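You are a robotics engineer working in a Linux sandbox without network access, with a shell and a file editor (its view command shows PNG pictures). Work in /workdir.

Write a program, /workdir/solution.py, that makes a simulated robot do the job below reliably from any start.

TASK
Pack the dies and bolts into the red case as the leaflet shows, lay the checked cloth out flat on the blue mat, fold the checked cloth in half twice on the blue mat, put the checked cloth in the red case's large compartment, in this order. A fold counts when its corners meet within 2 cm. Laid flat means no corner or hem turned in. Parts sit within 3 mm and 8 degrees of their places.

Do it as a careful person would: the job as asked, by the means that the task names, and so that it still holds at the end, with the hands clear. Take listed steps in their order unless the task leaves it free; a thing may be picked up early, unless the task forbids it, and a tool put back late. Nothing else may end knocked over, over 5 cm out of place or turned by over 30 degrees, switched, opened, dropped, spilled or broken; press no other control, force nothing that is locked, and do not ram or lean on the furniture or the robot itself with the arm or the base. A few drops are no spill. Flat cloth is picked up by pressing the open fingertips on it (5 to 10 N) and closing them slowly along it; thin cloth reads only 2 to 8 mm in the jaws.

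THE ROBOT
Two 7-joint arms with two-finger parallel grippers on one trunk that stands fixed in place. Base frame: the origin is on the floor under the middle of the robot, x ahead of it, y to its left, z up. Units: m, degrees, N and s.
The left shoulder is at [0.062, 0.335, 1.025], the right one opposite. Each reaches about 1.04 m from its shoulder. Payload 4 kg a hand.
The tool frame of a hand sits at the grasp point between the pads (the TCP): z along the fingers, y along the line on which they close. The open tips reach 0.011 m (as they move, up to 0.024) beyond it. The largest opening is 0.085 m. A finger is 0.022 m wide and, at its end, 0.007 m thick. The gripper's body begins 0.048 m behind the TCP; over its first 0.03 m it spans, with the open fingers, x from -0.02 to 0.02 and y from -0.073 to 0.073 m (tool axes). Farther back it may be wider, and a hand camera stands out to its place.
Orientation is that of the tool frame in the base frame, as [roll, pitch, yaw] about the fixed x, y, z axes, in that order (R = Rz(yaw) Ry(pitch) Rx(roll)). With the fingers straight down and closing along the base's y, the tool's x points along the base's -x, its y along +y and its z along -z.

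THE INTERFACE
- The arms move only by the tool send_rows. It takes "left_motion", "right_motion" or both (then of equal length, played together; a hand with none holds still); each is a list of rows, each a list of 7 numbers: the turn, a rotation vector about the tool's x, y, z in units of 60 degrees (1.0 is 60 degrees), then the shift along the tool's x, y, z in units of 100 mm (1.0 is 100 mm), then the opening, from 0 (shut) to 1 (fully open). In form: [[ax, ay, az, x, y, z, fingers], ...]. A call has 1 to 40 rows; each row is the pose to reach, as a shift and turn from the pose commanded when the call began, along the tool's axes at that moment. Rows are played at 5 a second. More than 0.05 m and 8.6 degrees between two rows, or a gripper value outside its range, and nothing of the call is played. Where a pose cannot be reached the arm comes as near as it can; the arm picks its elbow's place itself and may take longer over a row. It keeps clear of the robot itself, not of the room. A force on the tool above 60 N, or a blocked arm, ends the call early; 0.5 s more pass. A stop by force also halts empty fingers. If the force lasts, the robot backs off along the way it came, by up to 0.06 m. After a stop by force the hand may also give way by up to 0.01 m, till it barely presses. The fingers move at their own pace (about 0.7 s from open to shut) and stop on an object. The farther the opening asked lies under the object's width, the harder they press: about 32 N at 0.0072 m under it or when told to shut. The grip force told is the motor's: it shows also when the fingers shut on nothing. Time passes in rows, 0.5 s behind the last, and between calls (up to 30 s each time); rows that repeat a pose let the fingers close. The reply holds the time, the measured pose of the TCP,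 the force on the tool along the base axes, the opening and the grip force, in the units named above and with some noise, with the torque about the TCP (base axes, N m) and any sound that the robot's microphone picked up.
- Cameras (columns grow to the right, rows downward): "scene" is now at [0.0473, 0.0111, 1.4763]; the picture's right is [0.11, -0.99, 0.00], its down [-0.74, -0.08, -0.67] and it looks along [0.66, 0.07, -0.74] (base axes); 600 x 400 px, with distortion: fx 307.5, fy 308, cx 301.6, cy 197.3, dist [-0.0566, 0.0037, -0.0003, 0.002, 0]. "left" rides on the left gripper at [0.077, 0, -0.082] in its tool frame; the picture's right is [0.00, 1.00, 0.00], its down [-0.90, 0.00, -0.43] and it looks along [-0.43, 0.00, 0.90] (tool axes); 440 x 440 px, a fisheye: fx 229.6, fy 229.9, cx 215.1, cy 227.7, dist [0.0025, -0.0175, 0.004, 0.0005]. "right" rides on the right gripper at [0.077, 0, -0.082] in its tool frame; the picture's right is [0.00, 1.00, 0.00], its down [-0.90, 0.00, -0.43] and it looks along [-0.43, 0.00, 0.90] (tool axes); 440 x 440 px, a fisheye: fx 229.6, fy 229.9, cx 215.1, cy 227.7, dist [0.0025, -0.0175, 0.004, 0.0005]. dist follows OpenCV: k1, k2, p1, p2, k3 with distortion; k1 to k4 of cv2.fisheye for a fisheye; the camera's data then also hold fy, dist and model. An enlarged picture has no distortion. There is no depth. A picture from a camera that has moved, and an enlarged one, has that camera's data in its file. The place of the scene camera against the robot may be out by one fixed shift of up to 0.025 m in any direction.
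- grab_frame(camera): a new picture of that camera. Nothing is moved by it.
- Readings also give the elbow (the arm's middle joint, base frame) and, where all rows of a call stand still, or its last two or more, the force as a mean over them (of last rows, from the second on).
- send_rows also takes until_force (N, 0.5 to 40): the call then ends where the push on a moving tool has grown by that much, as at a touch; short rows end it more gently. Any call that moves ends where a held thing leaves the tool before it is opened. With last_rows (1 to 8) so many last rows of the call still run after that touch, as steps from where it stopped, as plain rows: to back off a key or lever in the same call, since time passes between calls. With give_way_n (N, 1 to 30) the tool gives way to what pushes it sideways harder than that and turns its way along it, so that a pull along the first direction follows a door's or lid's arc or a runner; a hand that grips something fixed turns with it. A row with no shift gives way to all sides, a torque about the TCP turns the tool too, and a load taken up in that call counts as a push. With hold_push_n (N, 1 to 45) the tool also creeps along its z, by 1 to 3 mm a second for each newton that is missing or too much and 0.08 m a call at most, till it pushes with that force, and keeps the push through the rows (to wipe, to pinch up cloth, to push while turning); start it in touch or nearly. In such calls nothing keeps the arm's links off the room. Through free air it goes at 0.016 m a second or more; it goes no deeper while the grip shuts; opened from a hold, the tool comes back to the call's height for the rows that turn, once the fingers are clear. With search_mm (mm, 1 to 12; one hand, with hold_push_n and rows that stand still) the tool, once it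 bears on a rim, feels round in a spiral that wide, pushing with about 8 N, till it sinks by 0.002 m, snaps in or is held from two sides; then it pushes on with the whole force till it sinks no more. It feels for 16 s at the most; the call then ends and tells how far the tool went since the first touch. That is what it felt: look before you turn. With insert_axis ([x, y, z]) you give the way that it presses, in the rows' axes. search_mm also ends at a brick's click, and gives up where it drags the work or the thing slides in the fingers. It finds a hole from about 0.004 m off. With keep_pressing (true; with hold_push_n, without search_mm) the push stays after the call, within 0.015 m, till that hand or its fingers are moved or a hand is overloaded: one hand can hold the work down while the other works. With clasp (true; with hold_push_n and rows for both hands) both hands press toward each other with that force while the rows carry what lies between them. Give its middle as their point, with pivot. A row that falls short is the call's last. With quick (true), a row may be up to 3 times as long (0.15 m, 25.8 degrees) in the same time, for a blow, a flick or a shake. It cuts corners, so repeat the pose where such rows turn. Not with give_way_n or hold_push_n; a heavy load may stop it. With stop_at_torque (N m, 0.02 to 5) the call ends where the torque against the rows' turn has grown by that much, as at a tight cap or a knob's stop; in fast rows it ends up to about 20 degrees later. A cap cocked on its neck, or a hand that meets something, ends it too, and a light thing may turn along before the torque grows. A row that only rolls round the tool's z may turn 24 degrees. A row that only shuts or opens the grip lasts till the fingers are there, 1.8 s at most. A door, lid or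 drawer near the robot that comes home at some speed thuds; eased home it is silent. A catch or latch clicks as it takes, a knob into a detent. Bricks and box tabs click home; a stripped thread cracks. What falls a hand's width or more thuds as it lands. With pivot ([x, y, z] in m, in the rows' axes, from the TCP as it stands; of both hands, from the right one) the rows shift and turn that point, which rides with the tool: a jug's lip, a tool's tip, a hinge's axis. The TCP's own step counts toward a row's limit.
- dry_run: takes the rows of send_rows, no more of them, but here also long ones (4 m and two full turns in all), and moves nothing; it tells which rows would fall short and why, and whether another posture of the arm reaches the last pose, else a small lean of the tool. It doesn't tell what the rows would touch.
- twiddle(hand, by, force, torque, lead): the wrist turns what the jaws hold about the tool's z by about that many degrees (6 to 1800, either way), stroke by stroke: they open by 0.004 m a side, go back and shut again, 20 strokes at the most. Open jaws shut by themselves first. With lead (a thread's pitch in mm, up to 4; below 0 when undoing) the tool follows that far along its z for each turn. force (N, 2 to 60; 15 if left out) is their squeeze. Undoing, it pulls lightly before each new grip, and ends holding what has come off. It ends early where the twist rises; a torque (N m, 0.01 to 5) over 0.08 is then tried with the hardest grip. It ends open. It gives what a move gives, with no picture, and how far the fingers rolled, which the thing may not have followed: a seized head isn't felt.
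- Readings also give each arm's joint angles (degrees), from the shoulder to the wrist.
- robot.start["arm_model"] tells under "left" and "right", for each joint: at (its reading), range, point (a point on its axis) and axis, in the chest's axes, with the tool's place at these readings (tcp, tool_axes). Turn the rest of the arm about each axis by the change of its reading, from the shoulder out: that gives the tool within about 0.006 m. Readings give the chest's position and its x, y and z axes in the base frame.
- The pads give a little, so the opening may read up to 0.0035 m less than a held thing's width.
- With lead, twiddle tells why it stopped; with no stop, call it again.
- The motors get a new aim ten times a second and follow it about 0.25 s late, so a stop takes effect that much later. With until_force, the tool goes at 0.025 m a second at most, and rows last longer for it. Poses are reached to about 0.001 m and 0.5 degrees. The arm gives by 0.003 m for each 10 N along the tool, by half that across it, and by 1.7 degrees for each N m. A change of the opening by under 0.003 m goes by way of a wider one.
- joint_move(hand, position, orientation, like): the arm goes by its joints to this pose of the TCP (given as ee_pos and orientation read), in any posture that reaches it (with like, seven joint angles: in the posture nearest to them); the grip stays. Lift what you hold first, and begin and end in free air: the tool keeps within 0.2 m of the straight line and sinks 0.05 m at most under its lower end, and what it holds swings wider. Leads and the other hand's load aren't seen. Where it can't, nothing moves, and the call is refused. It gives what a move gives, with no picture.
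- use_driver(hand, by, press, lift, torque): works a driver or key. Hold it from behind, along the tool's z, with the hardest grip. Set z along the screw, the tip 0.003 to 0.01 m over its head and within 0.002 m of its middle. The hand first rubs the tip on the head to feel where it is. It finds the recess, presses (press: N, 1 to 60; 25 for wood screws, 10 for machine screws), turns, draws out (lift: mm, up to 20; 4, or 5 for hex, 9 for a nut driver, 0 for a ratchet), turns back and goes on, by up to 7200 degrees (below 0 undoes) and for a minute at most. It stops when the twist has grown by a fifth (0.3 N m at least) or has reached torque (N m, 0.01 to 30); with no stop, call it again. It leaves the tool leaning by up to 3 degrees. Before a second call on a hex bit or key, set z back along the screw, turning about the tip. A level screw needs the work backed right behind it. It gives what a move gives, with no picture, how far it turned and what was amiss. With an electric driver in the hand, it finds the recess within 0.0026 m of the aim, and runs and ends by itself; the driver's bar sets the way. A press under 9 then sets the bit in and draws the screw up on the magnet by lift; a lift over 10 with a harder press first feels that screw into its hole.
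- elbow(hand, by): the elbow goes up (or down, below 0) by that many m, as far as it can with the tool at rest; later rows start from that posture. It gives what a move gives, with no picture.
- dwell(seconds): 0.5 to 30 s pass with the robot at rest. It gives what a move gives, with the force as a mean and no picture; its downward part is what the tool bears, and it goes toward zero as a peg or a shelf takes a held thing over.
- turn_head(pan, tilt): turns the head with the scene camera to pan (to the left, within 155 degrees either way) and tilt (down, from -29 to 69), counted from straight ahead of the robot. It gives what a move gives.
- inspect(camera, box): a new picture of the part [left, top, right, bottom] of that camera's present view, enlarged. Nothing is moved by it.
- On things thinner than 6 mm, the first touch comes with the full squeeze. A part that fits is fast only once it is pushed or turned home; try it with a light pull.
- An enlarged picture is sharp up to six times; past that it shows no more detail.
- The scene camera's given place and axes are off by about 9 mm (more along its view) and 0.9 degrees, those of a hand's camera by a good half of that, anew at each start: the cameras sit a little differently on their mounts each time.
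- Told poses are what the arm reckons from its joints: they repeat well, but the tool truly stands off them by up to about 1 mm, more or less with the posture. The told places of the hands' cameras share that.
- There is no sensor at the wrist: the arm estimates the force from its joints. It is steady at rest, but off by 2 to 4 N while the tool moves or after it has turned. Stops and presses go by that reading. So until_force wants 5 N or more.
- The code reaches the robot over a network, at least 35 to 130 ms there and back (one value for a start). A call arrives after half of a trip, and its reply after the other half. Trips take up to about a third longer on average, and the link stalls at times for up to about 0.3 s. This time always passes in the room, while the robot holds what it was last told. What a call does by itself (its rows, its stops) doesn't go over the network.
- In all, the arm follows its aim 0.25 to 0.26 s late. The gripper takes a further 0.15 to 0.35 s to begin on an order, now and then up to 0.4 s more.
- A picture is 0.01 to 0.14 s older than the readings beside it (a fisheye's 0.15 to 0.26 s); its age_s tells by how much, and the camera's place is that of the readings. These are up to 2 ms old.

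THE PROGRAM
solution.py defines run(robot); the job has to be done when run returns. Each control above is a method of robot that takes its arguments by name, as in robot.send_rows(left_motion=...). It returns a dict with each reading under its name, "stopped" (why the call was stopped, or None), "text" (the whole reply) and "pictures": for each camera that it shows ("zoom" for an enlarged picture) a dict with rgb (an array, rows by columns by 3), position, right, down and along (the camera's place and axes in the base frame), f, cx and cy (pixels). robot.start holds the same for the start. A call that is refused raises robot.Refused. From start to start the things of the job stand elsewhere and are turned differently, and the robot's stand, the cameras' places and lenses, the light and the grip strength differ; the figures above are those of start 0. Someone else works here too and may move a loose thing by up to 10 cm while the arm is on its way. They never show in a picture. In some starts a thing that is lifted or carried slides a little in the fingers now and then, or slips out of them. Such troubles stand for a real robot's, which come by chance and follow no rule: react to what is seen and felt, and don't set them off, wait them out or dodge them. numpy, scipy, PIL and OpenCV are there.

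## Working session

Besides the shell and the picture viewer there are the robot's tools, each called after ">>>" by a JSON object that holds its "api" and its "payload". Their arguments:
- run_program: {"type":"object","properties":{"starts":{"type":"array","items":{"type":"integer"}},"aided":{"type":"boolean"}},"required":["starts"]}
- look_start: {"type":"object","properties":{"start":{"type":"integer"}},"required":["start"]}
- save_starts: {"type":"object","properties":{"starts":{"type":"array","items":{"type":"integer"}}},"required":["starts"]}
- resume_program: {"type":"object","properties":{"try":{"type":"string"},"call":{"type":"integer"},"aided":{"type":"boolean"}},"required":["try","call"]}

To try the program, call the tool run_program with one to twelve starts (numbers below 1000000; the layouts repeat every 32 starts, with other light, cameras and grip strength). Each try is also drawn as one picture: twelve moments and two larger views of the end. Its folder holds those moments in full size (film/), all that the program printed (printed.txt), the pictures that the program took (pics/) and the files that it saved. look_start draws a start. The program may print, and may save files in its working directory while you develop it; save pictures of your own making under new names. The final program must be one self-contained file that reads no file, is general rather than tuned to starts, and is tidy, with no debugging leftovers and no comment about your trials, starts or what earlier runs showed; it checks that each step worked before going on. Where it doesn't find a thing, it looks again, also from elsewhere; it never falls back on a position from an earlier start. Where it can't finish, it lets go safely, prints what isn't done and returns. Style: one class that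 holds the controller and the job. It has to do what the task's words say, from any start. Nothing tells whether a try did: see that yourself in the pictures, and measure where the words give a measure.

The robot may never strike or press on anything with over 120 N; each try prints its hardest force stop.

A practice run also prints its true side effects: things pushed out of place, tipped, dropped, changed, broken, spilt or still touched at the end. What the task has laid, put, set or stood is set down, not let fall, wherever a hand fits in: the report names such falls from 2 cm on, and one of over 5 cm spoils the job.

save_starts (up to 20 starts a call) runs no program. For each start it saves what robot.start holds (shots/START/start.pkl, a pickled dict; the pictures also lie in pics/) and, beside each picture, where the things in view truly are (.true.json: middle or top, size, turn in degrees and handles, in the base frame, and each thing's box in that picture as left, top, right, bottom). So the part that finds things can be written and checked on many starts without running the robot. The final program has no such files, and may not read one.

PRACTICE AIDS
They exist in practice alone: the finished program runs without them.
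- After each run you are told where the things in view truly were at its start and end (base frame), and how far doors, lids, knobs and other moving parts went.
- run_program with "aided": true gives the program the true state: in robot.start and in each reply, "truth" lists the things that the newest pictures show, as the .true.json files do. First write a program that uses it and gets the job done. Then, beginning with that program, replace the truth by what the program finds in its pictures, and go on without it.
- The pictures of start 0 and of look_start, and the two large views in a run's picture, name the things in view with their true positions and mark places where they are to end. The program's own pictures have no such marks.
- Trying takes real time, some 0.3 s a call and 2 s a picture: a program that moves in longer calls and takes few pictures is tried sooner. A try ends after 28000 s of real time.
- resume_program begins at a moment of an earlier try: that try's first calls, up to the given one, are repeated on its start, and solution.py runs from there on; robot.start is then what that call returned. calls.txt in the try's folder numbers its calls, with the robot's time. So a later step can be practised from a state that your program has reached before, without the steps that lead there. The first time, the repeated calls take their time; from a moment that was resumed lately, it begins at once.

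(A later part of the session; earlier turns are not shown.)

```bash
cd /workdir; cat src/00_head.py src/05_helpers.py src/40_cloth.py src/90_run.py
```

```text
"""Packs the die set into the red case, then spreads, folds and stows the checked cloth.

Places are given in the table frame: its origin lies on the table top under the middle of
the blue mat, x points away from the robot, y to the left and z up.  A hand's pose is the
vector (x, y, z, heading, pitch, roll, gap): the camera's side of the hand faces the
heading, the fingers lean toward it by the pitch, and the gap is the opening asked for.
"""

import contextlib
import itertools
import re
from collections import namedtuple

import cv2
import numpy as np
from scipy import ndimage
from scipy.optimize import least_squares
from scipy.spatial.transform import Rotation

HANDS = ("left", "right")
X, Y, Z, HEADING, PITCH, ROLL, GAP = range(7)
UP = np.array([0.0, 0.0, 1.0])
# A rectangle's corners: far left, near left, near right, far right.
CORNERS = np.array([(1, 1), (-1, 1), (-1, -1), (1, -1)])
OPEN = 0.085
WRIST_BACK = 0.312
EASY_REACH = 0.68
FINGER_WIDTH = 0.022
PAD = (0.007, 0.0375)
USUAL_TABLE_HEIGHT = 0.74
MAT_HALF = np.array([0.183, 0.178])
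MAT_TOP = 0.002
MAT_COLOUR = np.array([73, 101, 130])

# Balls that cover a hand, in its tool frame: x, y, y per unit of gap, z, z per unit of the
# fingertips' reach, radius.  The first FINGER_BALLS of them are the fingers' ends.
HAND_BALLS = np.array(
    [(x, side * 0.004, side * 0.5, z, 1, 0.005) for side in (-1, 1)
     for x in (-0.007, 0, 0.007) for z in (-0.004, -0.013)]
    + [(x, side * 0.007, side * 0.5, z, 1, 0.008) for side in (-1, 1)
       for x in (-0.005, 0.005) for z in (-0.024, -0.035)]
    + [ball for side in (-1, 1) for ball in (
        (0, side * 0.014, side * 0.5, -0.050, 1, 0.016),
        (0, side * 0.030, side * 0.35, -0.056, 0.5, 0.020),
        (0, side * 0.043, side * 0.13, -0.072, 0, 0.021),
        (0.055, side * 0.028, 0, -0.155, 0, 0.026))]
    + [(0, 0, 0, -0.075, 0, 0.032), (0, 0, 0, -0.11, 0, 0.043), (0, 0, 0, -0.16, 0, 0.047),
       (0, 0, 0, -0.21, 0, 0.047), (0, 0, 0, -0.26, 0, 0.05), (0.079, 0, 0, -0.093, 0, 0.028)])
FINGER_BALLS = 20
ARM_RADII = np.concatenate([HAND_BALLS[:, -1], np.full(11, 0.06)])
ELBOW_BALL = -6
ELBOW_ROOM = 0.095
# Room beyond this is of no further use.
AMPLE = 0.004

# A turned part as it stands: its drums (radius, from height, to height), its bore (radius,
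# height of the floor) and further circles that show on it (radius, height).
Shape = namedtuple("Shape", "name radius height drums bore rims")
# A part as seen: the middle of its lower end, its axis, and how well the pictures bore it out.
Sighting = namedtuple("Sighting", "shape base axis support")
# A part's place, from the case's middle, with the radius and the height of the hole's mouth.
Seat = namedtuple("Seat", "shape place radius height")

# The die set as the leaflet shows it, and in its order.
DIE_SIZES = (("small", 0.010, 0.022, 0.0628), ("medium", 0.0125, 0.024, 0.0107),
             ("large", 0.016, 0.027, -0.0517))
BOLT = Shape("bolt", 0.0065, 0.043, ((0.0038, 0, 0.035), (0.0065, 0.035, 0.0424)), (0, 0),
             ((0.0059, 0.043), (0.0033, 0.043)))
DIE_HOLE = 0.00425
SEATS = (
    [Seat(Shape(f"{size} socket die", r + 0.005, h, ((r + 0.005, 0, h),), (r, 0.0065),
                ((r, h - 0.0005), (DIE_HOLE, 0.0065))), (0.1195, y), r + 0.006, 0.014)
     for size, r, h, y in DIE_SIZES]
    + [Seat(Shape(f"{size} spigot die", r + 0.002, h, ((r + 0.002, 0, 0.007), (r, 0.007, h - 0.0034)),
                  (0, 0), ((r - 0.002, h), (DIE_HOLE, h))), (0.0604, y), r + 0.003, 0.014)
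       for size, r, h, y in DIE_SIZES]
    + [Seat(BOLT, (0.0905, y), 0.0046, 0.023) for y in (-0.019, 0.038)])
SHAPES = list(dict.fromkeys(seat.shape for seat in SEATS))
CASE_HALF = np.array([0.155, 0.093])
CASE_HEIGHT = 0.024
CASE_FLOOR = 0.004
BUSH_RADIUS = 0.0075
DIVIDER = 0.026
COMPARTMENT = np.array([-0.063, 0.0])
# Where the hands look for loose things: on the mat, and on the table's free side.
SEARCH_SPOTS = np.array([(-0.05, 0.3), (-0.05, 0.09), (0.07, 0.27), (-0.04, -0.1), (0.07, 0.0)])

CLOTH_SIDE = 0.265
LAYER = 0.002
# How far the first red lines run from a hem.
LINES = np.array([0.029, 0.0635, 0.098])
CLOTH_PLACE = np.array([-0.015, 0.0])
CLOTH_ROOM = np.array([0.15, 0.16])
CREASE_PLACE = np.array([-0.015, 0.0])
PINCH_GAP = 0.03
SCOOP_GAP = 0.044
SCOOP_TILT = 3.6
SCOOP_PUSH = 14
# So much of the cloth's edge is taken up between the fingers by a scoop.
HEM = 0.043
# Fingers on cloth always lean a little: their edges take it along, where flat ends would slide.
LEANS = (-24, -18, -12, *range(12, 66, 6))
MAP_STEP = 0.001
MAP_HALF = MAT_HALF - 0.004

# A tip of the cloth's outline: where it is, the heading into the cloth, the angle between
# its sides, and whether it is one of the cloth's own corners.
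Tip = namedtuple("Tip", "point inward angle corner")
# The cloth as seen on the mat: maps of how deep a spot lies within it and of its red
# lines, its outline (anticlockwise), its area, its tips, and the camera's place.
Cloth = namedtuple("Cloth", "depth lines outline area tips seen_from")

def direction(degrees):
    """Level unit vectors (x, y) for headings."""
    angle = np.radians(degrees)
    return np.stack([np.cos(angle), np.sin(angle)], axis=-1)


def bearing(vector):
    """Headings of level vectors."""
    vector = np.asarray(vector)
    return np.degrees(np.arctan2(vector[..., 1], vector[..., 0]))


def wrap(degrees, period=360.0):
    """Angles brought within half a period of zero."""
    return (degrees + period / 2) % period - period / 2


def length(vector):
    return np.linalg.norm(vector, axis=-1)


def unit(vector):
    return vector / np.maximum(length(vector), 1e-12)[..., None]


def turned(points, degrees):
    """Level points turned about the origin."""
    cos, sin = direction(degrees)
    return np.asarray(points) @ np.array([[cos, sin], [-sin, cos]])


def at_height(points, z):
    """Level points given a height."""
    points = np.asarray(points, float)
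    return np.stack(np.broadcast_arrays(points[..., 0], points[..., 1], z), axis=-1)


def combinations(*values):
    """Every combination of the given values, one to a row."""
    return np.array(list(itertools.product(*values)), float)


def tool_axes(pose):
    """The tool's axes (columns) of a pose, or of rows of poses."""
    angles = np.stack([180 + pose[..., ROLL], -pose[..., PITCH], pose[..., HEADING]], axis=-1)
    return Rotation.from_euler("xyz", angles, degrees=True).as_matrix()


def poses_from(places, rotations, gap):
    """Rows of poses from TCP places and the tool's rotations."""
    roll, pitch, heading = rotations.as_euler("xyz", degrees=True).T
    return np.column_stack([places, heading, -pitch, wrap(roll - 180), np.full(len(places), gap)])


def changed(pose, by=(0, 0, 0), z=None, gap=None):
    """A copy of a pose (or rows of poses): shifted, at another height or with another gap."""
    pose = np.array(pose, float)
    pose[..., :3] += by
    if z is not None:
        pose[..., Z] = z
    if gap is not None:
        pose[..., GAP] = gap
    return pose


def tip_reach(gap):
    """How far the fingertips stand beyond the TCP: they swing on links as they open."""
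    return np.sqrt(0.0572 ** 2 - (gap / 2 - 0.006) ** 2) - 0.0332


def tips_middle(pose):
    return pose[:3] + tool_axes(pose)[:, 2] * tip_reach(pose[GAP])


def sample(image, pixels):
    """Image values at fractional pixels (column, row); NaN outside the image."""
    flat = np.nan_to_num(pixels.reshape(-1, 2), nan=-9).astype(np.float32)
    rows = np.pad(flat, ((0, -len(flat) % 1024), (0, 0))).reshape(-1, 1024, 2)
    values = cv2.remap(image, rows, None, cv2.INTER_LINEAR, borderValue=(np.nan,) * 4)
    depth = image.shape[2:]
    return values.reshape(-1, *depth)[:len(flat)].reshape(pixels.shape[:-1] + depth)


def blueness(rgb):
    return (rgb[..., 2] - rgb[..., 0]) / (rgb[..., 2] + rgb[..., 0] + 12)


def redness(rgb):
    return (rgb[..., 0] - rgb[..., 1]) / (rgb[..., 0] + rgb[..., 1] + 12)


def is_mat(rgb):
    return (blueness(rgb) > 0.16) & (rgb[..., 2] > 1.1 * rgb[..., 1])


def is_steel(rgb):
    return np.abs(blueness(rgb) - 0.05) < 0.09


def disc(radius):
    return cv2.getStructuringElement(cv2.MORPH_ELLIPSE, (2 * radius + 1, 2 * radius + 1))


def largest_patch(mask):
    """The largest connected part of a mask."""
    labels, count = ndimage.label(mask)
    return labels == 1 + np.argmax(np.bincount(labels.ravel())[1:]) if count else mask > 0


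def level_grid(centre, half, step):
    """Level points that cover a rectangle: x grows along the rows' index, y along the columns'."""
    spans = [np.arange(-h, h + step / 2, step) for h in np.broadcast_to(half, 2)]
    return np.stack(np.meshgrid(*spans, indexing="ij"), axis=-1) + np.asarray(centre)[:2]


def on_map(image, points):
    """The values of a map of the mat at level points; zero off the mat."""
    return np.nan_to_num(sample(image, ((points + MAP_HALF) / MAP_STEP)[..., ::-1]))


def touching(points, headings, pitches, rolls, gap):
    """Rows of poses with the fingertips' middle over the points, their lowest edge at that height."""
    poses = np.column_stack(np.broadcast_arrays(0, 0, 0, headings, pitches, rolls, gap)).astype(float)
    axes = tool_axes(poses)
    poses[:, :3] = points - axes[:, :, 2] * tip_reach(gap)
    poses[:, Z] += np.abs(axes[:, 2, :2]) @ (0.01, gap / 2 + 0.007)
    return poses


def fingertips(pose):
    """The point under the fingertips' middle, at the height of their lowest edge."""
    return pose[:3] - touching(np.zeros(3), *pose[HEADING:])[0, :3]

    # ------------------------------------------------------------------ seeing the cloth

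    def look_at_cloth(self, layers=1, slant=0):
        """Looks down on the mat and makes out the cloth on it; None if it is not there."""
        hand, other, middle = self.near_hand, self.far_hand, np.zeros(2)
        square_on = -self.outward(hand, middle)
        self.travel({hand: self.viewpoint(hand, middle, 0.17, 0.36, square_on, slant),
                     other: self.rest[other]})
        picture = self.enlarge(hand, at_height(level_grid(middle, MAT_HALF, 0.01), 0))
        return self.cloth_in(picture, layers)

    def red_lines(self, rgb):
        """How much thin red lines stand out from the pale parts of a map's colours."""
        red = np.nan_to_num(redness(rgb))
        pale = np.median(np.append(red[blueness(rgb) < -0.035], 0))
        red = np.maximum(cv2.GaussianBlur(np.maximum(red, pale - 0.015), (0, 0), 1.0), pale)
        return cv2.morphologyEx(red.astype(np.float32), cv2.MORPH_TOPHAT, disc(6))

    def heap_in(self, picture):
        """Level points, 1 cm apart, that the cloth covers in a picture.  Only its red lines tell it
        from the table."""
        ground = level_grid((0.02, 0), (MAT_HALF[0] + 0.05, 0.55), MAP_STEP)
        rgb = self.colours(picture, at_height(ground, 0.01))
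        other_red = ndimage.maximum_filter(ndimage.minimum_filter(redness(rgb) > 0.15, 6), 40)
        threads = (self.red_lines(rgb) > 0.01) & (rgb.max(-1) > 60) & ~other_red
        labels = ndimage.label(threads)[0]
        threads &= (np.bincount(labels.ravel()) > 80)[labels]
        patch = largest_patch(cv2.morphologyEx(threads.astype(np.uint8), cv2.MORPH_CLOSE, disc(24)))
        return ground[::10, ::10][patch[::10, ::10]]

    def find_heap(self):
        """A spot near the middle of the cloth with room for a pinch, wherever on the table it lies."""
        known, self.heap = self.heap, self.heap[:0]
        for spot in (known.mean(0) if len(known) else self.lost_at, *SEARCH_SPOTS, self.in_case(COMPARTMENT)[:2]):
            hand = self.nearest_hand(spot)
            self.take_turn(hand, self.viewpoint(hand, spot, 0.17, 0.32, 0, 10))
            heap = self.heap_in(self.enlarge(hand, at_height(level_grid(spot, 0.17, 0.01), 0.01)))
            if len(heap) > 30:
                room = self.clearance(at_height(heap, 0)[:, None], [0])
                return heap[np.argmin(length(heap - heap.mean(0)) + 0.7 * heap[:, X].clip(0.13) - 5 * room)]
        raise RuntimeError("the cloth is not to be found")

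    def cloth_in(self, picture, layers=1):
        ground = level_grid((0, 0), MAP_HALF, MAP_STEP)
        rgb = self.colours(picture, at_height(ground, MAT_TOP + layers * LAYER))
        blue = cv2.GaussianBlur(blueness(rgb), (0, 0), 0.8)
        if (blue <= 0.1).sum() < 2000:
            return None
        level = 0.35 * np.median(blue[blue > 0.15]) + 0.65 * np.median(blue[blue <= 0.1])
        mask = cv2.morphologyEx((blue < level).astype(np.uint8), cv2.MORPH_OPEN, disc(1))
        mask = ndimage.binary_fill_holes(largest_patch(mask)).astype(np.uint8)
        contour = cv2.findContours(mask, cv2.RETR_EXTERNAL, cv2.CHAIN_APPROX_NONE)[0][0][:, 0]
        outline = ground[contour[:, 1], contour[:, 0]]
        area = cv2.contourArea(outline.astype(np.float32), oriented=True)
        outline = ndimage.gaussian_filter1d(outline[::1 if area > 0 else -1], 1.2, 0, mode="wrap")
        depth = ndimage.distance_transform_edt(np.pad(mask, 1), MAP_STEP)[1:-1, 1:-1]
        cloth = Cloth(depth.astype(np.float32), self.red_lines(rgb), outline, abs(area), [],
                      self.camera_pose(picture)[0])
        return cloth._replace(tips=self.tips_of(cloth))

    def tips_of(self, cloth):
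        """The places where the outline turns sharply."""
        outline = cloth.outline
        ahead = bearing(np.roll(outline, -14, axis=0) - outline)
        turn = wrap(ahead - bearing(outline - np.roll(outline, 14, axis=0)))
        tips = []
        peaks = (turn > 30) & (turn >= ndimage.maximum_filter1d(turn, 29, mode="wrap"))
        for index in np.flatnonzero(peaks):
            near = np.roll(outline, -index, axis=0)
            if any(length(tip.point - near[0]) < 0.01 for tip in tips):
                continue
            first, last = bearing(near[22] - near[4]), bearing(near[-22] - near[-4])
            angle = (last - first) % 360
            tip = Tip(near[0], first + angle / 2, angle, False)
            tips.append(tip._replace(corner=self.is_corner(cloth, tip)))
        return tips

    def is_corner(self, cloth, tip):
        """Tells the cloth's own corners from the ends of folds: no red line runs close by them."""
        strong = np.percentile(cloth.lines[cloth.depth > 0], 92)
        lines = level_grid((0, 0), MAP_HALF, MAP_STEP)[(cloth.lines > 0.55 * strong) & (cloth.depth > 0.0015)]
        return bool(tip.angle < 125 and (length(lines - tip.point) < 0.0155).sum() < 6)

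    def four_corners(self, cloth):
        """The points of the outline that reach farthest into its bounding rectangle's corners."""
        angle = cv2.minAreaRect(cloth.outline.astype(np.float32))[2]
        return cloth.outline[np.argmax(turned(CORNERS, wrap(angle, 90)) @ cloth.outline.T, axis=1)]

    def flaws(self, cloth, size):
        """The steps from the rim of the best fitting rectangle, of a given size, to the outline."""
        half = np.multiply(size, CLOTH_SIDE / 2)
        start = [*cloth.outline.mean(0), wrap(cv2.minAreaRect(cloth.outline.astype(np.float32))[2], 90)]
< truncated lines 338-739 >
...], [0.045 * direction(outward)])

    def wipe_out(self, cloth):
        """Holds the cloth down with one hand while the other wipes out over the corner that is
        turned in most; False where the arms have no room for that."""
        box = cv2.boxPoints(cv2.minAreaRect(cloth.outline.astype(np.float32)))
        lacks = length(box[:, None] - cloth.outline).min(1)
        outward = unit(box[lacks.argmax()] - box.mean(0))
        shifts = np.outer((2 * min(lacks.max(), 0.04) + 0.008, 0), outward)
        middles = box[lacks.argmax()] - np.outer((0.008, 0.22), outward) - shifts / 2
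        plans = [(*self.pair_up({hand: self.spot_choices(hand, spot, 0.002)
                                 for hand, spot in zip(HANDS, middles[::order])}, 0.06), shifts[::order])
                 for order in (1, -1)]
        poses, _, shifts = min(plans, key=lambda plan: plan[1])
        self.note("WIPE", _, lacks.max())
        if poses:
            self.stroke({hand: changed(poses[hand], at_height(-shift / 2, 0))
                         for hand, shift in zip(HANDS, shifts)}, shifts, np.zeros((2, 2)))
        return poses is not None

    def spread_cloth(self):
        """Lays the cloth out flat on the mat and returns it as seen.

        A curl at a corner's very tip is put up with once it has outlasted several tries."""
        gap, areas, nearly, wipes = PINCH_GAP, [], 0, 0
        for _ in range(50):
            cloth = self.look_at_cloth()
            if cloth is None or cloth.area < 0.014:
                self.trail_out(self.find_heap())
                continue
            areas.append(cloth.area / CLOTH_SIDE ** 2)
            nearly += areas[-1] > 0.93
            sharp = self.sharp_corners(cloth).all()
            if (areas[-1] > 0.94 and (sharp or nearly > 6)
                    and self.has_shape(cloth, (1, 1), min(0.0115 + 0.0004 * nearly, 0.02))):
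                return cloth
            gaining = len(areas) < 3 or len(areas) < 5 and (sharp or areas[-1] > areas[-2] + 0.02)
            mendable = areas[-1] > 0.8 and (sharp or self.has_shape(cloth, (1, 1), 0.042))
            if gaining and mendable and any(self.smooth(cloth, *how) for how in self.smoothings(cloth)):
                continue
            if mendable and not sharp and nearly > 3 and wipes < 2 and self.wipe_out(cloth):
                wipes += 1
                continue
            gap = PINCH_GAP if self.spread_once(cloth, gap) else min(gap + 0.005, 0.045)
            areas, wipes = [], 0
        raise RuntimeError("the cloth does not come to lie flat")

    # ------------------------------------------------------------------ folding and stowing

    def plan_fold(self, ends):
        """How the left and the right hand take the ends of a crease and lay it down."""
        chord = bearing(ends[0] - ends[1])
        turn = wrap(90 - chord)
        middles = self.over_edge(at_height(CREASE_PLACE, 0.007), CLOTH_SIDE / 2 - 0.013)
        stations = self.abreast(middles, 90, length(ends[0] - ends[1]) - 0.03)
        if abs(turn) > 120 or np.isinf(self.strain([at_height(ends, 0), *stations])):
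            return np.inf, None, stations, turn
        poses, cost = self.pair_up({
            hand: self.touch_choices(hand, end + 0.014 * direction(inward), (inward, inward + 180),
                                     (0, 10), PINCH_GAP, turn=turn)
            for hand, end, inward in zip(HANDS, ends, (chord + 180, chord))})
        if poses:
            cost += 0.3 * abs(turn) + self.plan_carry(poses, stations, turn)[1]
        return cost, poses, stations, turn

    def fold_by_crease(self, cloth):
        """Lifts the cloth at both ends of a middle line, so that its halves hang side by side,
        and lays it down with that crease on the far side.

        The corner beyond the right hand will end uppermost, so it had better not be curled."""
        lines = [self.on_red_line(cloth, ends) for ends in self.middle_lines(cloth)]
        creases = [ends for line in lines for ends in (line, line[::-1])]
        uppermost = [np.argmax(self.four_corners(cloth) @ turned(right - left, 45)) for left, right in creases]
        forfeits = 20000 * np.maximum(self.curls(cloth)[uppermost] - 0.002, 0)
        plans = [self.plan_fold(ends) for ends in creases]
        cost, poses, stations, turn = plans[np.argmin(forfeits + [plan[0] for plan in plans])]
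        if np.isinf(cost):
            raise RuntimeError("the arms cannot reach the crease")
        self.note("FOLD", cost, turn, [fingertips(p)[:2] for p in poses.values()], [p[3:5] for p in poses.values()])
        if caught := self.pinch(poses):
            left, right = (fingertips(pose) for pose in poses.values())
            self.hoist(poses, (left + right) / 2, stations[0].mean(0), turn, length(left - right) - 0.002)
            self.carry(poses, stations, turn, step=0.025)
        self.let_go(HANDS, 0.013, (0.022 * caught, 0))

    def plan_scoop(self, edge, inward, points, leans):
        """A hand and its poses to scoop up all layers at an edge and take them through points.

        One fingertip stands flat on the cloth, the other on the mat beside it.  The leans tilt
        the hand about the edge, its wrist toward the cloth's side."""
        spot = at_height(edge + (SCOOP_GAP / 2 - 0.004) * direction(inward), MAT_TOP)
        options = itertools.product((0, -6, 6, 12), range(-18, 37, 6), (1, 0.7, 0.4), (1, -1), HANDS)
        for first, last, ease, side, hand in sorted(options, key=lambda o: 6 * abs(o[0]) + abs(o[1]) - 40 * o[2]):
            heading = [inward - 90 * side]
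            way = np.vstack([touching(spot, heading, first, SCOOP_TILT * side, SCOOP_GAP),
                             touching(points, heading, np.linspace(first, last, len(points)), side * ease * leans, 0)])
            if self.usable(hand, way).all():
                self.note("SCOOP", hand, first, last, ease, side)
                return hand, way
        raise RuntimeError("the cloth's edge is out of reach")

    def turn_over(self, cloth):
        """Lays the right end of the once folded cloth on its left end."""
        corners = self.four_corners(cloth)
        goal, edge = 0.48 * corners[[0, 3]] + 0.52 * corners[[1, 2]]
        ahead = unit(goal - edge)
        shares, heights, leans = np.transpose([(0.22, 0.055, 0), (0.5, 0.08, -5), (0.8, 0.055, -12),
                                               (1, 0.012, -14)])
        points = edge + HEM * ahead + np.outer(shares, goal - edge - 2 * HEM * ahead)
        hand, way = self.plan_scoop(edge, bearing(ahead), at_height(points, heights), leans)
        if caught := self.pinch({hand: way[0]}, goal, SCOOP_PUSH):
            self.go({hand: way[1:]}, step=0.025)
        self.let_go([hand], 0.05, 0.024 * ahead * caught)
        if caught:
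            self.iron(corners[1], bearing(ahead) + 35, 4)

    def top_corner(self, lines, near):
        """Where a map of the red lines puts the folded cloth's uppermost corner, near left;
        None if their pattern is broken."""
        lines = np.minimum(lines, np.percentile(lines[lines >= 0.3 * lines.max()], 30))
        lines = cv2.GaussianBlur(lines, (0, 0), 1.5)
        model = combinations(LINES, np.linspace(0.014, 0.104, 30))
        model = np.vstack([model, model[:, ::-1]]) * (1, -1)
        places = level_grid(near, 0.022, 0.001).reshape(-1, 1, 2)
        models = np.array([turned(model, angle) for angle in range(-16, 17, 2)])[:, None] + places
        scores = on_map(lines, models).mean(-1)
        best = np.unravel_index(np.argmax(scores), scores.shape)
        shown = on_map(lines, models[best] + level_grid((0, 0), 0.003, 0.0015).reshape(-1, 1, 2)).max(0)
        stretches = shown.reshape(-1, 10).mean(1) / max(np.median(shown), 1e-6)
        self.note("TOP", ((places[best[1], 0] - near) * 1000).round(), np.sort(stretches)[:4].round(2))
        return places[best[1], 0] if (stretches < 0.5).sum() < 2 else None

    def square_up(self, cloth, once_folded):
        """Slides the upper half until its corners lie on the lower half's; returns the cloth as
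        seen, or None where they do not come to meet.

        The pattern repeats, so the crease's place has to tell roughly where the upper half ends."""
        corner, middle = self.four_corners(once_folded)[1], self.middle_lines(once_folded)[0].mean(0)
        for tries_left in (3, 2, 1, 0):
            if not self.has_shape(cloth, (0.5, 0.5), 0.03):
                break
            overshoot = 2 * (self.middle_lines(cloth)[0][1] - middle)[Y] - 0.005
            top = self.top_corner(cloth.lines, corner + (0, overshoot))
            if top is None:
                break
            off = corner - (0.003, 0.004) - top
            self.note("OFF", ((top - corner) * 1000).round(), ((self.four_corners(cloth)[1] - corner) * 1000).round())
            if length(off * (0.7, 1)) < 0.006 or not tries_left:
                meet = max(length(top - corner), length(self.four_corners(cloth)[1] - corner)) < 0.014
                return cloth if meet and self.has_shape(cloth, (0.5, 0.5), 0.018) else None
            spot = corner + (0.06, -0.062) + 0.025 * unit(off)
            poses = self.handiest({hand: self.spot_choices(hand, spot, 0.002) for hand in HANDS})
            self.stroke({hand: changed(pose, UP * 3 * LAYER) for hand, pose in poses.items()}, [off])
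            cloth = self.look_at_cloth(4)
        return None

    def fold_once(self, cloth, fold, layers):
        """Makes a fold, again while the fingers miss the cloth, and returns the cloth as seen."""
        for _ in range(3):
            fold(cloth)
            before, cloth = cloth, self.look_at_cloth(layers)
            if cloth is None or cloth.area < 0.94 * before.area:
                break
        return cloth

    def fold_twice(self, cloth):
        """Folds the flat cloth in half twice; returns it as seen, or None where a fold went wrong."""
        cloth = self.fold_once(cloth, self.fold_by_crease, 2)
        if not self.has_shape(cloth, (0.5, 1), 0.016):
            return None
        return self.square_up(self.fold_once(cloth, self.turn_over, 4), cloth)

    def is_stowed(self):
        """Whether the cloth lies folded in the compartment, with the walls bare all round."""
        middle, hand = self.in_case(COMPARTMENT)[:2], self.packer
        self.take_turn(hand, self.viewpoint(hand, middle, 0.13, 0.3, -self.outward(hand, middle)))
        picture = self.enlarge(hand, at_height(level_grid(middle, 0.13, 0.01), 0.01))
        ground = level_grid((0, 0), MAP_HALF, MAP_STEP)
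        rgb = self.colours(picture, self.in_case(COMPARTMENT + ground, CASE_FLOOR + 3 * LAYER))
        covered = largest_patch((redness(rgb) < 0.15) & (np.abs(ground) < 0.087).all(-1))
        covered = ndimage.binary_fill_holes(covered)
        walls = self.case_walls()[0][:, None] + at_height(level_grid((0, 0), 0.003, 0.001).reshape(-1, 2), 0)
        hidden = (redness(self.colours(picture, walls)) < 0.15).all(1).sum() * 0.002
        self.note("STOWED", covered.sum() * MAP_STEP ** 2 / CLOTH_SIDE ** 2, hidden)
        if hidden > 0.01 or not 0.2 < covered.sum() * (MAP_STEP / CLOTH_SIDE) ** 2 < 0.29:
            return False
        corner = ground[covered][np.argmax(ground[covered] @ CORNERS[1])]
        top = self.top_corner(self.red_lines(rgb) * ndimage.binary_erosion(covered, disc(3)), corner)
        return top is not None and length(top - corner) < 0.02

    def stow_cloth(self, cloth):
        """Takes the folded cloth by its last crease and draws it over the case's wall into the
        compartment; True if it then lies there as it should."""
        asides, heights = (0.192, 0.112, 0.017, -0.028, -0.044), (0.025, 0.05, 0.05, 0.035, 0.012)
        points = self.in_case(COMPARTMENT + np.outer(asides, (0, 1)), heights)
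        for _ in range(4):
            hems, crease = self.middle_lines(cloth)[0]
            hand, way = self.plan_scoop(crease, bearing(hems - crease), points, np.zeros(5))
            if self.pinch({hand: way[0]}, hems, SCOOP_PUSH):
                way[:, HEADING] += wrap(self.case[3] - way[0, HEADING], 90)
                self.lost_at = points[2, :2]
                self.go({hand: way[1:]}, step=0.025)
                self.let_go([hand], 0.016, 0.018 * direction(self.case[3] - 90))
                return self.is_stowed()
            self.let_go([hand])
            cloth = self.look_at_cloth(4)
            if not self.has_shape(cloth, (0.5, 0.5), 0.018):
                break
        return False

    def put_cloth_away(self):
        """Spreads, folds and stows the cloth; where a step goes wrong, it is spread out again."""
        for _ in range(8):
            cloth = self.fold_twice(self.spread_cloth())
            if cloth:
                self.check_case()
                if self.stow_cloth(cloth):
                    return
        raise RuntimeError("the cloth does not stay folded")

    # ------------------------------------------------------------------ the job

    def retreat(self):
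        """Sets down whatever the hands hold, well inside the table's edge, and takes them out of the way."""
        holding = {hand: self.pose(hand) for hand in HANDS if self.has_hold(hand)}
        if holding:
            nearest = min(pose[X] for pose in holding.values())
            inward = (0.02 - nearest if nearest < self.front_edge + 0.08 else 0, 0, 0)
            if any(inward):
                self.move({hand: [changed(pose, inward, z=max(pose[Z], 0.12))] for hand, pose in holding.items()}, 0.025)
            self.move({hand: [changed(self.pose(hand), UP * (0.008 - fingertips(self.pose(hand))[Z]))]
                       for hand in holding}, until_force=8)
            self.let_go(holding, 0.012)
        for hand in [*self.rest] * 2:
            with contextlib.suppress(RuntimeError, self.robot.Refused):
                self.travel({hand: self.rest[hand]})

    def attempt(self, step):
        """Does a step, starting over after troubles; returns the last one if it never gets through."""
        for _ in range(7):
            try:
                return step()
            except (RuntimeError, self.robot.Refused) as error:
                trouble = error
                self.note("TROUBLE", error)
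            self.retreat()
        return trouble

    def work(self):
        steps = {"finding the mat": self.find_workplace,
                 "packing the dies and bolts": self.pack_parts,
                 "spreading, folding and stowing the cloth": self.put_cloth_away}
        for index, step in enumerate(steps.values()):
            if trouble := self.attempt(step):
                print(f"Stopped because {trouble}.  Not done: {'; '.join(list(steps)[index:])}.")
                return
        self.retreat()
        print("The parts are packed, and the cloth lies folded in the case.")


def run(robot):
    DieSetJob(robot).work()
```

```bash
cd /workdir; sed -n 92,300p src/40_cloth.py
```

```text
        start = [*cloth.outline.mean(0), wrap(cv2.minAreaRect(cloth.outline.astype(np.float32))[2], 90)]
        place = least_squares(lambda at: (np.abs(turned(cloth.outline - at[:2], -at[2])) - half).max(1),
                              start, x_scale=(1, 1, 400)).x
        corners = turned(half * CORNERS, place[2]) + place[:2]
        rim = np.linspace(corners, np.roll(corners, 1, axis=0), 100).reshape(-1, 2)
        steps = cloth.outline - rim[:, None]
        return np.vstack([steps[np.arange(len(rim)), length(steps).argmin(1)],
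                          steps[length(steps).argmin(0), np.arange(len(cloth.outline))]])

    def has_shape(self, cloth, size, limit):
        return cloth is not None and length(self.flaws(cloth, size)).max() < limit

    def curls(self, cloth):
        """How far the flat cloth's corners stand up, going by their shifts in a slanting view."""
        views = cloth, self.look_at_cloth(slant=40) or cloth
        corners = [self.four_corners(view) for view in views]
        slopes = np.subtract(*((points - view.seen_from[:2]) / view.seen_from[Z]
                               for points, view in zip(corners, views)))
        return (np.subtract(*corners) * slopes).sum(1) / np.maximum(length(slopes), 0.2) ** 2

    def middle_lines(self, cloth):
        """The two lines that halve the cloth: from its left to its right edge, and near to far."""
        corners = self.four_corners(cloth)
        middles = (corners + np.roll(corners, -1, axis=0)) / 2
        lines = [first + np.linspace(-0.2, 1.2, 500)[:, None] * (last - first)
                 for first, last in (middles[::2], middles[1::2])]
        return [line[on_map(cloth.depth, line) > 0.0005][[0, -1]] for line in lines]

    def on_red_line(self, cloth, ends):
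        """The ends of a line across the cloth, each moved sideways onto the nearest red line."""
        inward = unit(ends[::-1] - ends)
        shifts = np.outer(np.arange(-0.014, 0.014, 0.0005), turned(inward[0], 90))
        stretches = ends + np.arange(0.006, 0.028, 0.001)[:, None, None] * inward
        return ends + shifts[on_map(cloth.lines, stretches + shifts[:, None, None]).mean(1).argmax(0)]

    # ------------------------------------------------------------------ holding the cloth

    def cheapest(self, hand, poses, costs, count=40):
        """The cheapest usable ones of rows of poses, with their costs.  A stretched arm costs extra."""
        wrists = poses[:, :3] - WRIST_BACK * tool_axes(poses)[:, :, 2]
        costs = costs + 1000 * np.maximum(length(wrists - self.shoulder(hand)) - EASY_REACH, 0)
        found = []
        for batch in np.array_split(np.argsort(costs), len(costs) // 150 + 1):
            found.extend(batch[self.usable(hand, poses[batch])])
            if len(found) >= count:
                break
        found = np.array(found[:3 * count], int)
        return poses[found], costs[found]

    def touch_choices(self, hand, spots, headings, costs, gap, pitches=LEANS, turn=0.0):
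        """Poses with the fingertips on the mat, given a spot and a cost for each of some headings.

        Those are dear in which the wrist could not make a turn that is to follow."""
        index, pitches = combinations(range(len(headings)), pitches).astype(int).T
        spots = np.broadcast_to(spots, (len(headings), 2))[index]
        headings, costs = np.array(headings)[index], np.broadcast_to(costs, len(headings))[index]
        poses = touching(at_height(spots, MAT_TOP), headings, pitches, 0, gap)
        wound = wrap(headings - self.outward(hand, spots))
        costs = costs + 0.1 * np.abs(wound) + 2 * np.maximum(np.abs(wound + turn) - 135, 0)
        return self.cheapest(hand, poses, costs + 0.8 * np.abs(pitches))

    def spot_choices(self, hand, spot, gap, pitches=LEANS):
        """Poses with the fingertips on one spot of the mat, turned any way."""
        headings = self.outward(hand, spot) + np.arange(-90, 91, 15.0)
        return self.touch_choices(hand, spot, headings, 0, gap, pitches)

    def tip_choices(self, hand, cloth, point, heading, gap, turn):
        """Poses for a pinch as near to a point as leaves both fingertips well on the cloth."""
        headings = heading + np.arange(-180, 180, 15.0)
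        near = level_grid(point, 0.06, 0.002).reshape(-1, 2)
        ahead, aside = direction(headings)[:, None], direction(headings + 90)[:, None]
        depth = np.min([on_map(cloth.depth, near + side * offset) for side in (1, -1)
                        for offset in (aside * (gap / 2 + 0.004), ahead * 0.015)], axis=0)
        off = length(near - point) + 10 * np.maximum(gap / 4 - depth, 0)
        costs = 0.8 * np.abs(wrap(headings - heading, 180)) + 1000 * off.min(1)
        return self.touch_choices(hand, near[off.argmin(1)], headings, costs, gap, turn=turn)

    def hold_choices(self, hand, point, heading, pitch):
        """Poses that hold the cloth at a point, the less turned from the given angles the better."""
        turns, pitches, rolls = combinations(np.arange(-120, 121, 15), np.arange(-24, 66, 12),
                                             np.arange(-48, 49, 12)).T
        poses = touching(point, heading + turns, pitches, rolls, 0)
        poses[:, Z] += 0.008 * np.abs(np.sin(np.radians(rolls)))
        costs = (np.where(np.abs(turns) > 60, 60, 2) * turns ** 2 + (pitches - pitch) ** 2
                 + (1.2 if point[Z] > 0.005 else 100) * rolls ** 2) / 50
        unwound = np.abs(poses[:, HEADING] - self.outward(hand, point)) < 150
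        return self.cheapest(hand, poses[unwound], costs[unwound])

    def pair_up(self, choices, margin=0.016):
        """The cheapest poses, one from each hand's choices, that keep the arms apart."""
        if not all(len(poses) for poses, _ in choices.values()):
            return None, np.inf
        if len(choices) == 1:
            (hand, (poses, costs)), = choices.items()
            return {hand: poses[0]}, costs[0]
        balls = {hand: self.arm_balls(hand, self.postures(hand, poses)[0], poses)
                 for hand, (poses, _) in choices.items()}
        cost = choices["left"][1][:, None] + choices["right"][1]
        for batch in np.array_split(np.argsort(cost, axis=None), cost.size // 300 + 1):
            left, right = np.unravel_index(batch, cost.shape)
            apart = self.arms_clearance(balls["left"][left], balls["right"][right]) > margin
            if apart.any():
                left, right = left[apart][0], right[apart][0]
                poses = choices["left"][0][left], choices["right"][0][right]
                return dict(zip(HANDS, poses)), cost[left, right]
        return None, np.inf

    def handiest(self, choices):
        """Of both hands' choices the cheapest pose, by its hand."""
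        hands = [hand for hand in HANDS if len(choices[hand][0])]
        if not hands:
            raise RuntimeError("the cloth is out of reach")
        hand = min(hands, key=lambda hand: choices[hand][1][0])
        return {hand: choices[hand][0][0]}

    def has_hold(self, hand):
        return self.gap[hand] == 0 and self.width(hand) > 0.0009

    def hover_over(self, poses):
        """Takes hands to just above the poses, an idle hand out of the way; returns where they are."""
        hover = {hand: changed(pose, -tool_axes(pose)[:, 2] * 0.005) for hand, pose in poses.items()}
        self.travel({**self.rest, **hover}, 0.09)
        return hover

    def pinch(self, poses, toward=None, push=8):
        """Presses open fingertips on the cloth and shuts them slowly; True if all have cloth.

        A fingertip on the side of the given point stays where it is, so as not to pull there;
        for that the hand, being slower than the fingers, runs one row ahead of them."""
        hover = self.hover_over(poses)
        ways = {}
        for hand, pose in hover.items():
            closing = direction(pose[HEADING] + 90)
            share = 0 if toward is None else closing @ unit(toward - fingertips(pose)[:2])
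            gaps = np.interp(range(11), (3, 8), (pose[GAP], 0))
            ways[hand] = [changed(pose, at_height(closing * share * (pose[GAP] - coming) / 2, 0), gap=gap)
                          for gap, coming in itertools.pairwise(gaps)]
        self.move(ways, hold_push_n=push)
        self.move({hand: [changed(self.pose(hand), UP * 0.012)] * 2 for hand in poses})
        return all(self.has_hold(hand) for hand in poses)

    def stroke(self, poses, shifts, run_ins=((0, 0),)):
        """Glides fingertips low over the cloth by their run-ins, presses, and slides them by their shifts."""
        hover = self.hover_over({hand: changed(pose, -at_height(run_in, 0))
                                 for (hand, pose), run_in in zip(poses.items(), run_ins)})
        hover = {hand: changed(pose, at_height(run_in, 0)) for (hand, pose), run_in in zip(hover.items(), run_ins)}
        if np.any(run_ins):
            self.move({hand: [pose] for hand, pose in hover.items()}, 0.01)
        self.move({hand: [pose] * 4 + [changed(pose, at_height(shift, 0))]
                   for (hand, pose), shift in zip(hover.items(), shifts)}, 0.007, hold_push_n=6)
        self.move({hand: [changed(self.pose(hand), UP * 0.04)] for hand in poses})

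    def let_go(self, hands, gap=PINCH_GAP, sweep=(0, 0)):
        """Opens the hands by a gap and lifts them; a sweep on the way lays the pinched ridge over."""
        sweep = at_height(sweep, 0)
        poses = {hand: changed(self.pose(hand), 0.4 * gap * unit(sweep), gap=min(self.width(hand) + gap, OPEN))
                 for hand in hands}
        self.move({hand: [pose] * 3 + [changed(pose, sweep + UP * z) for z in (gap / 7, 0.04)]
                   for hand, pose in poses.items()}, 0.013)

    def undo_pinches(self, shifts, gap):
        """Lets go by pressing on the mat, opening and sliding away, which draws the ridges flat;
        False where the arms have no room for that."""
        shares = np.interp(range(11), (4, 9), (0, 1))
        ways = {hand: [changed(self.pose(hand), at_height(shift * late, 0), gap=share * gap)
                       for late, share in itertools.pairwise(shares)] for hand, shift in zip(HANDS, shifts)}
        swept = [self.sweep(hand, self.joints(hand)[None], way)[0] for hand, way in ways.items()]
        if self.arms_clearance(*swept)[-1, 0] < 0.012:
            return False
        self.move(ways, hold_push_n=5)
        self.move({hand: [changed(self.pose(hand), UP * 0.04)] for hand in HANDS})
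        return True

    def plan_carry(self, poses, stations, turns=0.0, leans=None):
        """Ways on which hands take the cloth through stations (a point for each hand), and a cost.

        At each station the hands are turned from the given poses, and may be given a lean: a level
        vector that tells which way the fingers slant, and how far."""
        ways, worst = {hand: [] for hand in poses}, 0.0
        for index, (station, turn) in enumerate(zip(stations, np.broadcast_to(turns, len(stations)))):
            choices = {}
            for (hand, pose), point in zip(poses.items(), station):
                out = self.outward(hand, pose)
                heading = out + wrap(pose[HEADING] - out) + turn
                pitch = min(pose[PITCH], 24) if leans is None else leans[index] @ direction(heading)
                choices[hand] = self.hold_choices(hand, point, heading, pitch)
            chosen, cost = self.pair_up(choices)
            if chosen is None:
                return None, np.inf
            worst = max(worst, cost)
            for hand, pose in chosen.items():
                ways[hand].append(pose)
        return ways, worst

    def carry(self, poses, stations, turns=0.0, leans=None, step=0.028):
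        """Takes the cloth, pinched in the given poses, through stations; True if it stays held."""
        ways, _ = self.plan_carry(poses, stations, turns, leans)
        if ways is None:
            raise RuntimeError("the arms cannot carry the cloth that way")
        self.note("CARRY", *[np.array(way)[:, 3:6].round().astype(int).tolist() for way in ways.values()])
        self.go(ways, step=step)
        return all(self.has_hold(hand) for hand in poses)

    def abreast(self, middles, across, span):
        """Stations for both hands on either side of the middles, the left one toward `across`."""
        half = at_height(direction(across) * span / 2, 0)
        return np.stack([middles + half, middles - half], axis=1)

    def hoist(self, poses, over, goal, turn, span, lean=None):
```

```bash
cd /workdir; sed -n 300,496p src/40_cloth.py
```

```text
    def hoist(self, poses, over, goal, turn, span, lean=None):
        """Lifts the cloth in both hands over a spot, and turns it on the way to a goal."""
        left, right = (fingertips(pose) for pose in poses.values())
        shares = np.linspace(0, 1, int(abs(turn) / 25) + 2)
        middles = np.linspace(at_height(over, goal[Z]), goal, len(shares))
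        stations = self.abreast(middles, bearing(left - right) + shares * turn, span)
        return self.carry(poses, stations, shares * turn, None if lean is None else [lean] * len(shares))

    def trailing(self, end, heading, hang, drag):
        """Points through which a hanging cloth is laid down, drawn straight on the way.

        Its lower edge comes down on a shallow slope, so that it trails and does not tuck under."""
        profile = [(hang + drag + 0.04, hang + 0.04), (hang + drag + 0.035, hang + 0.012),
                   (hang + drag - 0.035, hang - 0.018), (drag, 0.025), (0, 0.007)]
        return np.array([at_height(end - back * direction(heading), z) for back, z in profile])

    def over_edge(self, end, hang):
        """Points through which a hanging cloth is drawn up over the table's front edge and laid
        down.  The edge strokes its lower hem straight."""
        profile = [(self.front_edge - 0.04, hang + 0.04), (self.front_edge - 0.04, hang / 2),
                   (self.front_edge + 0.06, hang / 4 + 0.01), (end[X] - 0.03, 0.025), (end[X], end[Z])]
        return np.array([(x, end[Y], z) for x, z in profile])

    def strain(self, stations):
        """A cost for how far out, and how far across each other, stations take the arms."""
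        shoulders = np.array([self.shoulder(hand)[:2] for hand in HANDS])
        points = np.array(stations)[..., :2]
        crossed = np.abs(wrap(bearing(points[:, 0] - points[:, 1]) - bearing(shoulders[0] - shoulders[1])))
        out = np.maximum(length(points - shoulders).max(0) - 0.7, 0)
        if crossed.max() > 110 or out.max() > 0.26:
            return np.inf
        return 1000 * (out ** 2).sum() + 2 * max(crossed.max() - 45, 0)

    # ------------------------------------------------------------------ spreading the cloth

    def trail_out(self, spot, end=None, heading=None):
        """Lifts the cloth by one spot and trails it out, across the mat unless told otherwise.
        A corner comes last."""
        poses = self.handiest({hand: self.spot_choices(hand, spot, 0.04) for hand in HANDS})
        hand, = poses
        if end is None:
            heading = 180 + 45 * np.sign(self.shoulder(hand)[Y])
            end = 0.13 * direction(heading)
        if self.pinch(poses):
            points = at_height(0.9 * spot, 0.25), *self.trailing(end, heading, 0.28, 0.06)
            self.carry(poses, [[point] for point in points],
                       wrap(self.outward(hand, np.zeros(2)) - poses[hand][HEADING]), step=0.035)
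        self.let_go([hand])

    def hem_ends(self, cloth, tip):
        """The far ends of the two nearly straight stretches of outline that meet at a tip."""
        start = np.argmin(length(cloth.outline - tip.point))
        for sense in (1, -1):
            run = np.roll(cloth.outline, -start, axis=0)[::sense][4:230]
            bend = np.abs(wrap(bearing(run[10:] - run[:-10]) - bearing(run[10:] - tip.point)))
            yield run[np.argmax(np.append(bend, 99) > 30)]

    def pairs_to_lift(self, cloth):
        """Pairs of points to lift the cloth by, with the odds that they lie on one hem."""
        pairs = []
        for first, second in itertools.combinations(cloth.tips, 2):
            chord = second.point - first.point
            slants = wrap(np.array([first.inward - bearing(chord), bearing(-chord) - second.inward]))
            askew = min(np.abs(wrap(slants - side)).max() for side in (45, -45))
            odds = (0.1, 0.3, 1.0)[first.corner + second.corner] * np.interp(askew, (15, 45), (1, 0.5))
            odds *= np.interp(length(chord), (0.07, 0.1, 0.25, 0.275, 0.3), (0, 0.8, 1, 1, 0.05))
            pairs.append((odds, np.array([first.point, second.point])))
        for tip in cloth.tips:
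            for end in self.hem_ends(cloth, tip) if tip.corner else ():
                odds = np.interp(length(end - tip.point), (0.09, 0.12, 0.2), (0, 0.45, 0.7))
                pairs.append((odds, np.array([tip.point, end])))
        for points in self.lifted_by[-1:]:
            pairs = [(odds * (0.3 if odds < 0.8 and length(pair[:, None] - points).min(1).max() < 0.06
                              else 1), pair) for odds, pair in pairs]
        return sorted((pair for pair in pairs if pair[0] > 0.12), key=lambda pair: -pair[0])

    def plan_spread(self, cloth, points, gap):
        """How to lift the cloth by two points, the left hand's first, and which way to lay it.

        It is laid toward the side that the held hem faces, or that hem would end turned over."""
        chord = bearing(points[0] - points[1])
        facing = np.sign((points.mean(0) - cloth.outline.mean(0)) @ direction(chord + 90))
        options = []
        for across in (0, 90, 180):
            heading = across + 90 * facing
            end = CLOTH_PLACE - (0.015 * (across != 90), 0) + 0.125 * direction(heading)
            middles = (self.trailing(end, heading, 0.24, 0.035) if heading
                       else self.over_edge(at_height(end, 0.007), 0.24))
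            cost = self.strain(self.abreast(middles, across, 0.22)) + 0.3 * abs(wrap(across - chord))
            backhand = (heading != 0) * (250 if cloth.area > 0.6 * CLOTH_SIDE ** 2 else 50)
            options.append((cost + backhand + self.strain([points]), across, middles))
        cost, across, middles = min(options, key=lambda option: option[0])
        if np.isinf(cost):
            return cost, None, across, middles
        poses, awkward = self.pair_up({
            hand: self.tip_choices(hand, cloth, point, chord + 90, gap, wrap(across - chord))
            for hand, point in zip(HANDS, points)}, gap + 0.005)
        if poses and length(fingertips(poses["left"]) - fingertips(poses["right"])) < 0.09:
            cost = np.inf
        return cost + awkward, poses, across, middles

    def span(self):
        return length(fingertips(self.pose("left")) - fingertips(self.pose("right")))

    def draw_taut(self, across):
        """Moves the hands apart till the cloth pulls, or as far as one hem could reach."""
        outward = at_height(direction(across), 0) * max(CLOTH_SIDE - self.span(), 0.002) / 2
        self.move({hand: [changed(self.pose(hand), sign * outward)]
                   for hand, sign in zip(HANDS, (1, -1))}, 0.004, until_force=5)

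    def spread_once(self, cloth, gap):
        """Lifts the cloth in both hands and lays it down again; False if a pinch missed."""
        plans = [(odds, *self.plan_spread(cloth, points, gap))
                 for odds, pair in self.pairs_to_lift(cloth)[:5] for points in (pair, pair[::-1])]
        plans = [plan for plan in plans if np.isfinite(plan[1])]
        if not plans:
            self.trail_out(self.spot_by_edge(cloth))
            return True
        odds, cost, poses, across, middles = max(plans, key=lambda plan: plan[0] - plan[1] / 600)
        self.note("PAIR", odds, cost, across, [fingertips(p)[:2] for p in poses.values()], [p[3:5] for p in poses.values()])
        caught = self.pinch(poses, np.mean([fingertips(pose)[:2] for pose in poses.values()], axis=0))
        if caught:
            left, right = (fingertips(self.pose(hand)) for hand in HANDS)
            turn = wrap(across - bearing(left - right))
            lean = 30 * unit(middles[-1, :2] - middles[0, :2])
            over = at_height(middles[[0, -1]].mean(0), 0.28)
            if self.hoist(poses, over, (over + middles[0]) / 2, turn, min(self.span() - 0.005, 0.22), lean):
                self.draw_taut(across)
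            self.note("SPAN", self.span(), [self.width(h) for h in HANDS])
            stations = self.abreast(middles, across, self.span() - 0.008)
            undo = self.span() > 0.165
            if undo:
                stations[-2] = at_height(stations[-1], 0.024)
                stations[-1] = self.abreast(at_height(middles[-1:], 0.004), across, self.span() - 0.032)[0]
                stations[-2:, :, :2] -= 0.012 * unit(lean)
            held = self.carry(poses, stations, turn, np.outer((1, 1, 1, 0.55, 0.45), lean))
            self.lifted_by.append(stations[-1, :, :2])
            shifts = np.outer((1, -1), direction(across)) * (0.019 + gap / 2) + 0.012 * unit(lean)
            if undo and held and self.undo_pinches(shifts, gap):
                self.note("UNDO")
                return True
        self.let_go(HANDS)
        return caught

    def spot_by_edge(self, cloth):
        """Some spot of the cloth, near its outline, that has room for both fingertips."""
        ground = level_grid((0, 0), MAP_HALF, MAP_STEP)
        spots = ground[np.abs(cloth.depth - min(0.026, cloth.depth.max())) < 0.002]
        return spots[self.chance.integers(len(spots))]

    def smooth(self, cloth, hem, way):
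        """Draws the cloth across the mat by the ends of a hem: wrinkles sink, and what is tucked
        under rolls out behind."""
        middle, plans = cloth.outline.mean(0), []
        reaching = at_height(way, 0) * (way[X] > 0.01)
        for ends in (hem, hem[::-1]):
            spots = ends + 0.026 * unit(middle - ends)
            poses, cost = self.pair_up({hand: self.spot_choices(hand, spot + reaching[:2], 0.002)
                                        for hand, spot in zip(HANDS, spots)}, 0.045)
            plans.append((cost, poses, spots))
        cost, poses, spots = min(plans, key=lambda plan: plan[0])
        self.note("SMOOTH", cost, way)
        if poses:
            self.stroke({hand: changed(pose, -reaching) for hand, pose in poses.items()},
                        way + 0.007 * unit(spots - spots.mean(0)), 0.03 * unit(spots - middle))
        return poses is not None

    def sharp_corners(self, cloth):
        """Which of the four corners show as the cloth's own, not turned in."""
        return np.array([any(tip.corner and length(tip.point - corner) < 0.015 for tip in cloth.tips)
                         for corner in self.four_corners(cloth)])

    def smoothings(self, cloth):
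        """The hems by which the cloth may be drawn, and their ways; the most promising first.

        A corner that is turned in is never pressed on: that would set the kink."""
        corners, sharp = self.four_corners(cloth), self.sharp_corners(cloth)
        flaws, homeward = self.flaws(cloth, (1, 1)), CLOTH_PLACE - corners.mean(0)
        options = []
        for ends in ([0, 1], [1, 2], [2, 3], [3, 0]):
            along = unit(np.subtract(*corners[ends]))
            ahead = turned(along, 90)
            room = CLOTH_ROOM @ ahead ** 2 - ((corners[ends] - CLOTH_PLACE) @ ahead.round()).max()
            way = np.clip(room, 0.015, 0.08) * (ahead + along * np.clip(homeward @ along / 0.05, -0.3, 0.3))
            if sharp[ends].all():
                options.append((length(flaws @ ahead) * length(way) ** 0.3, corners[ends], way))
        return [option[1:] for option in sorted(options, key=lambda option: -option[0])]

    def iron(self, corner, outward, layers):
        """Glides the fingers out over a corner that stands up, and presses it down."""
        spot, headings = corner - 0.012 * direction(outward), outward + np.arange(0, 360, 45)
        poses = self.handiest({hand: self.touch_choices(hand, spot, headings, 0, 0.006, range(-12, 55, 6))
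                               for hand in HANDS})
        self.stroke({hand: changed(pose, UP * LAYER * (layers - 1)) for hand, pose in poses.items()},
                    [0.001 * direction(outward)], [0.045 * direction(outward)])

    def wipe_out(self, cloth):
```

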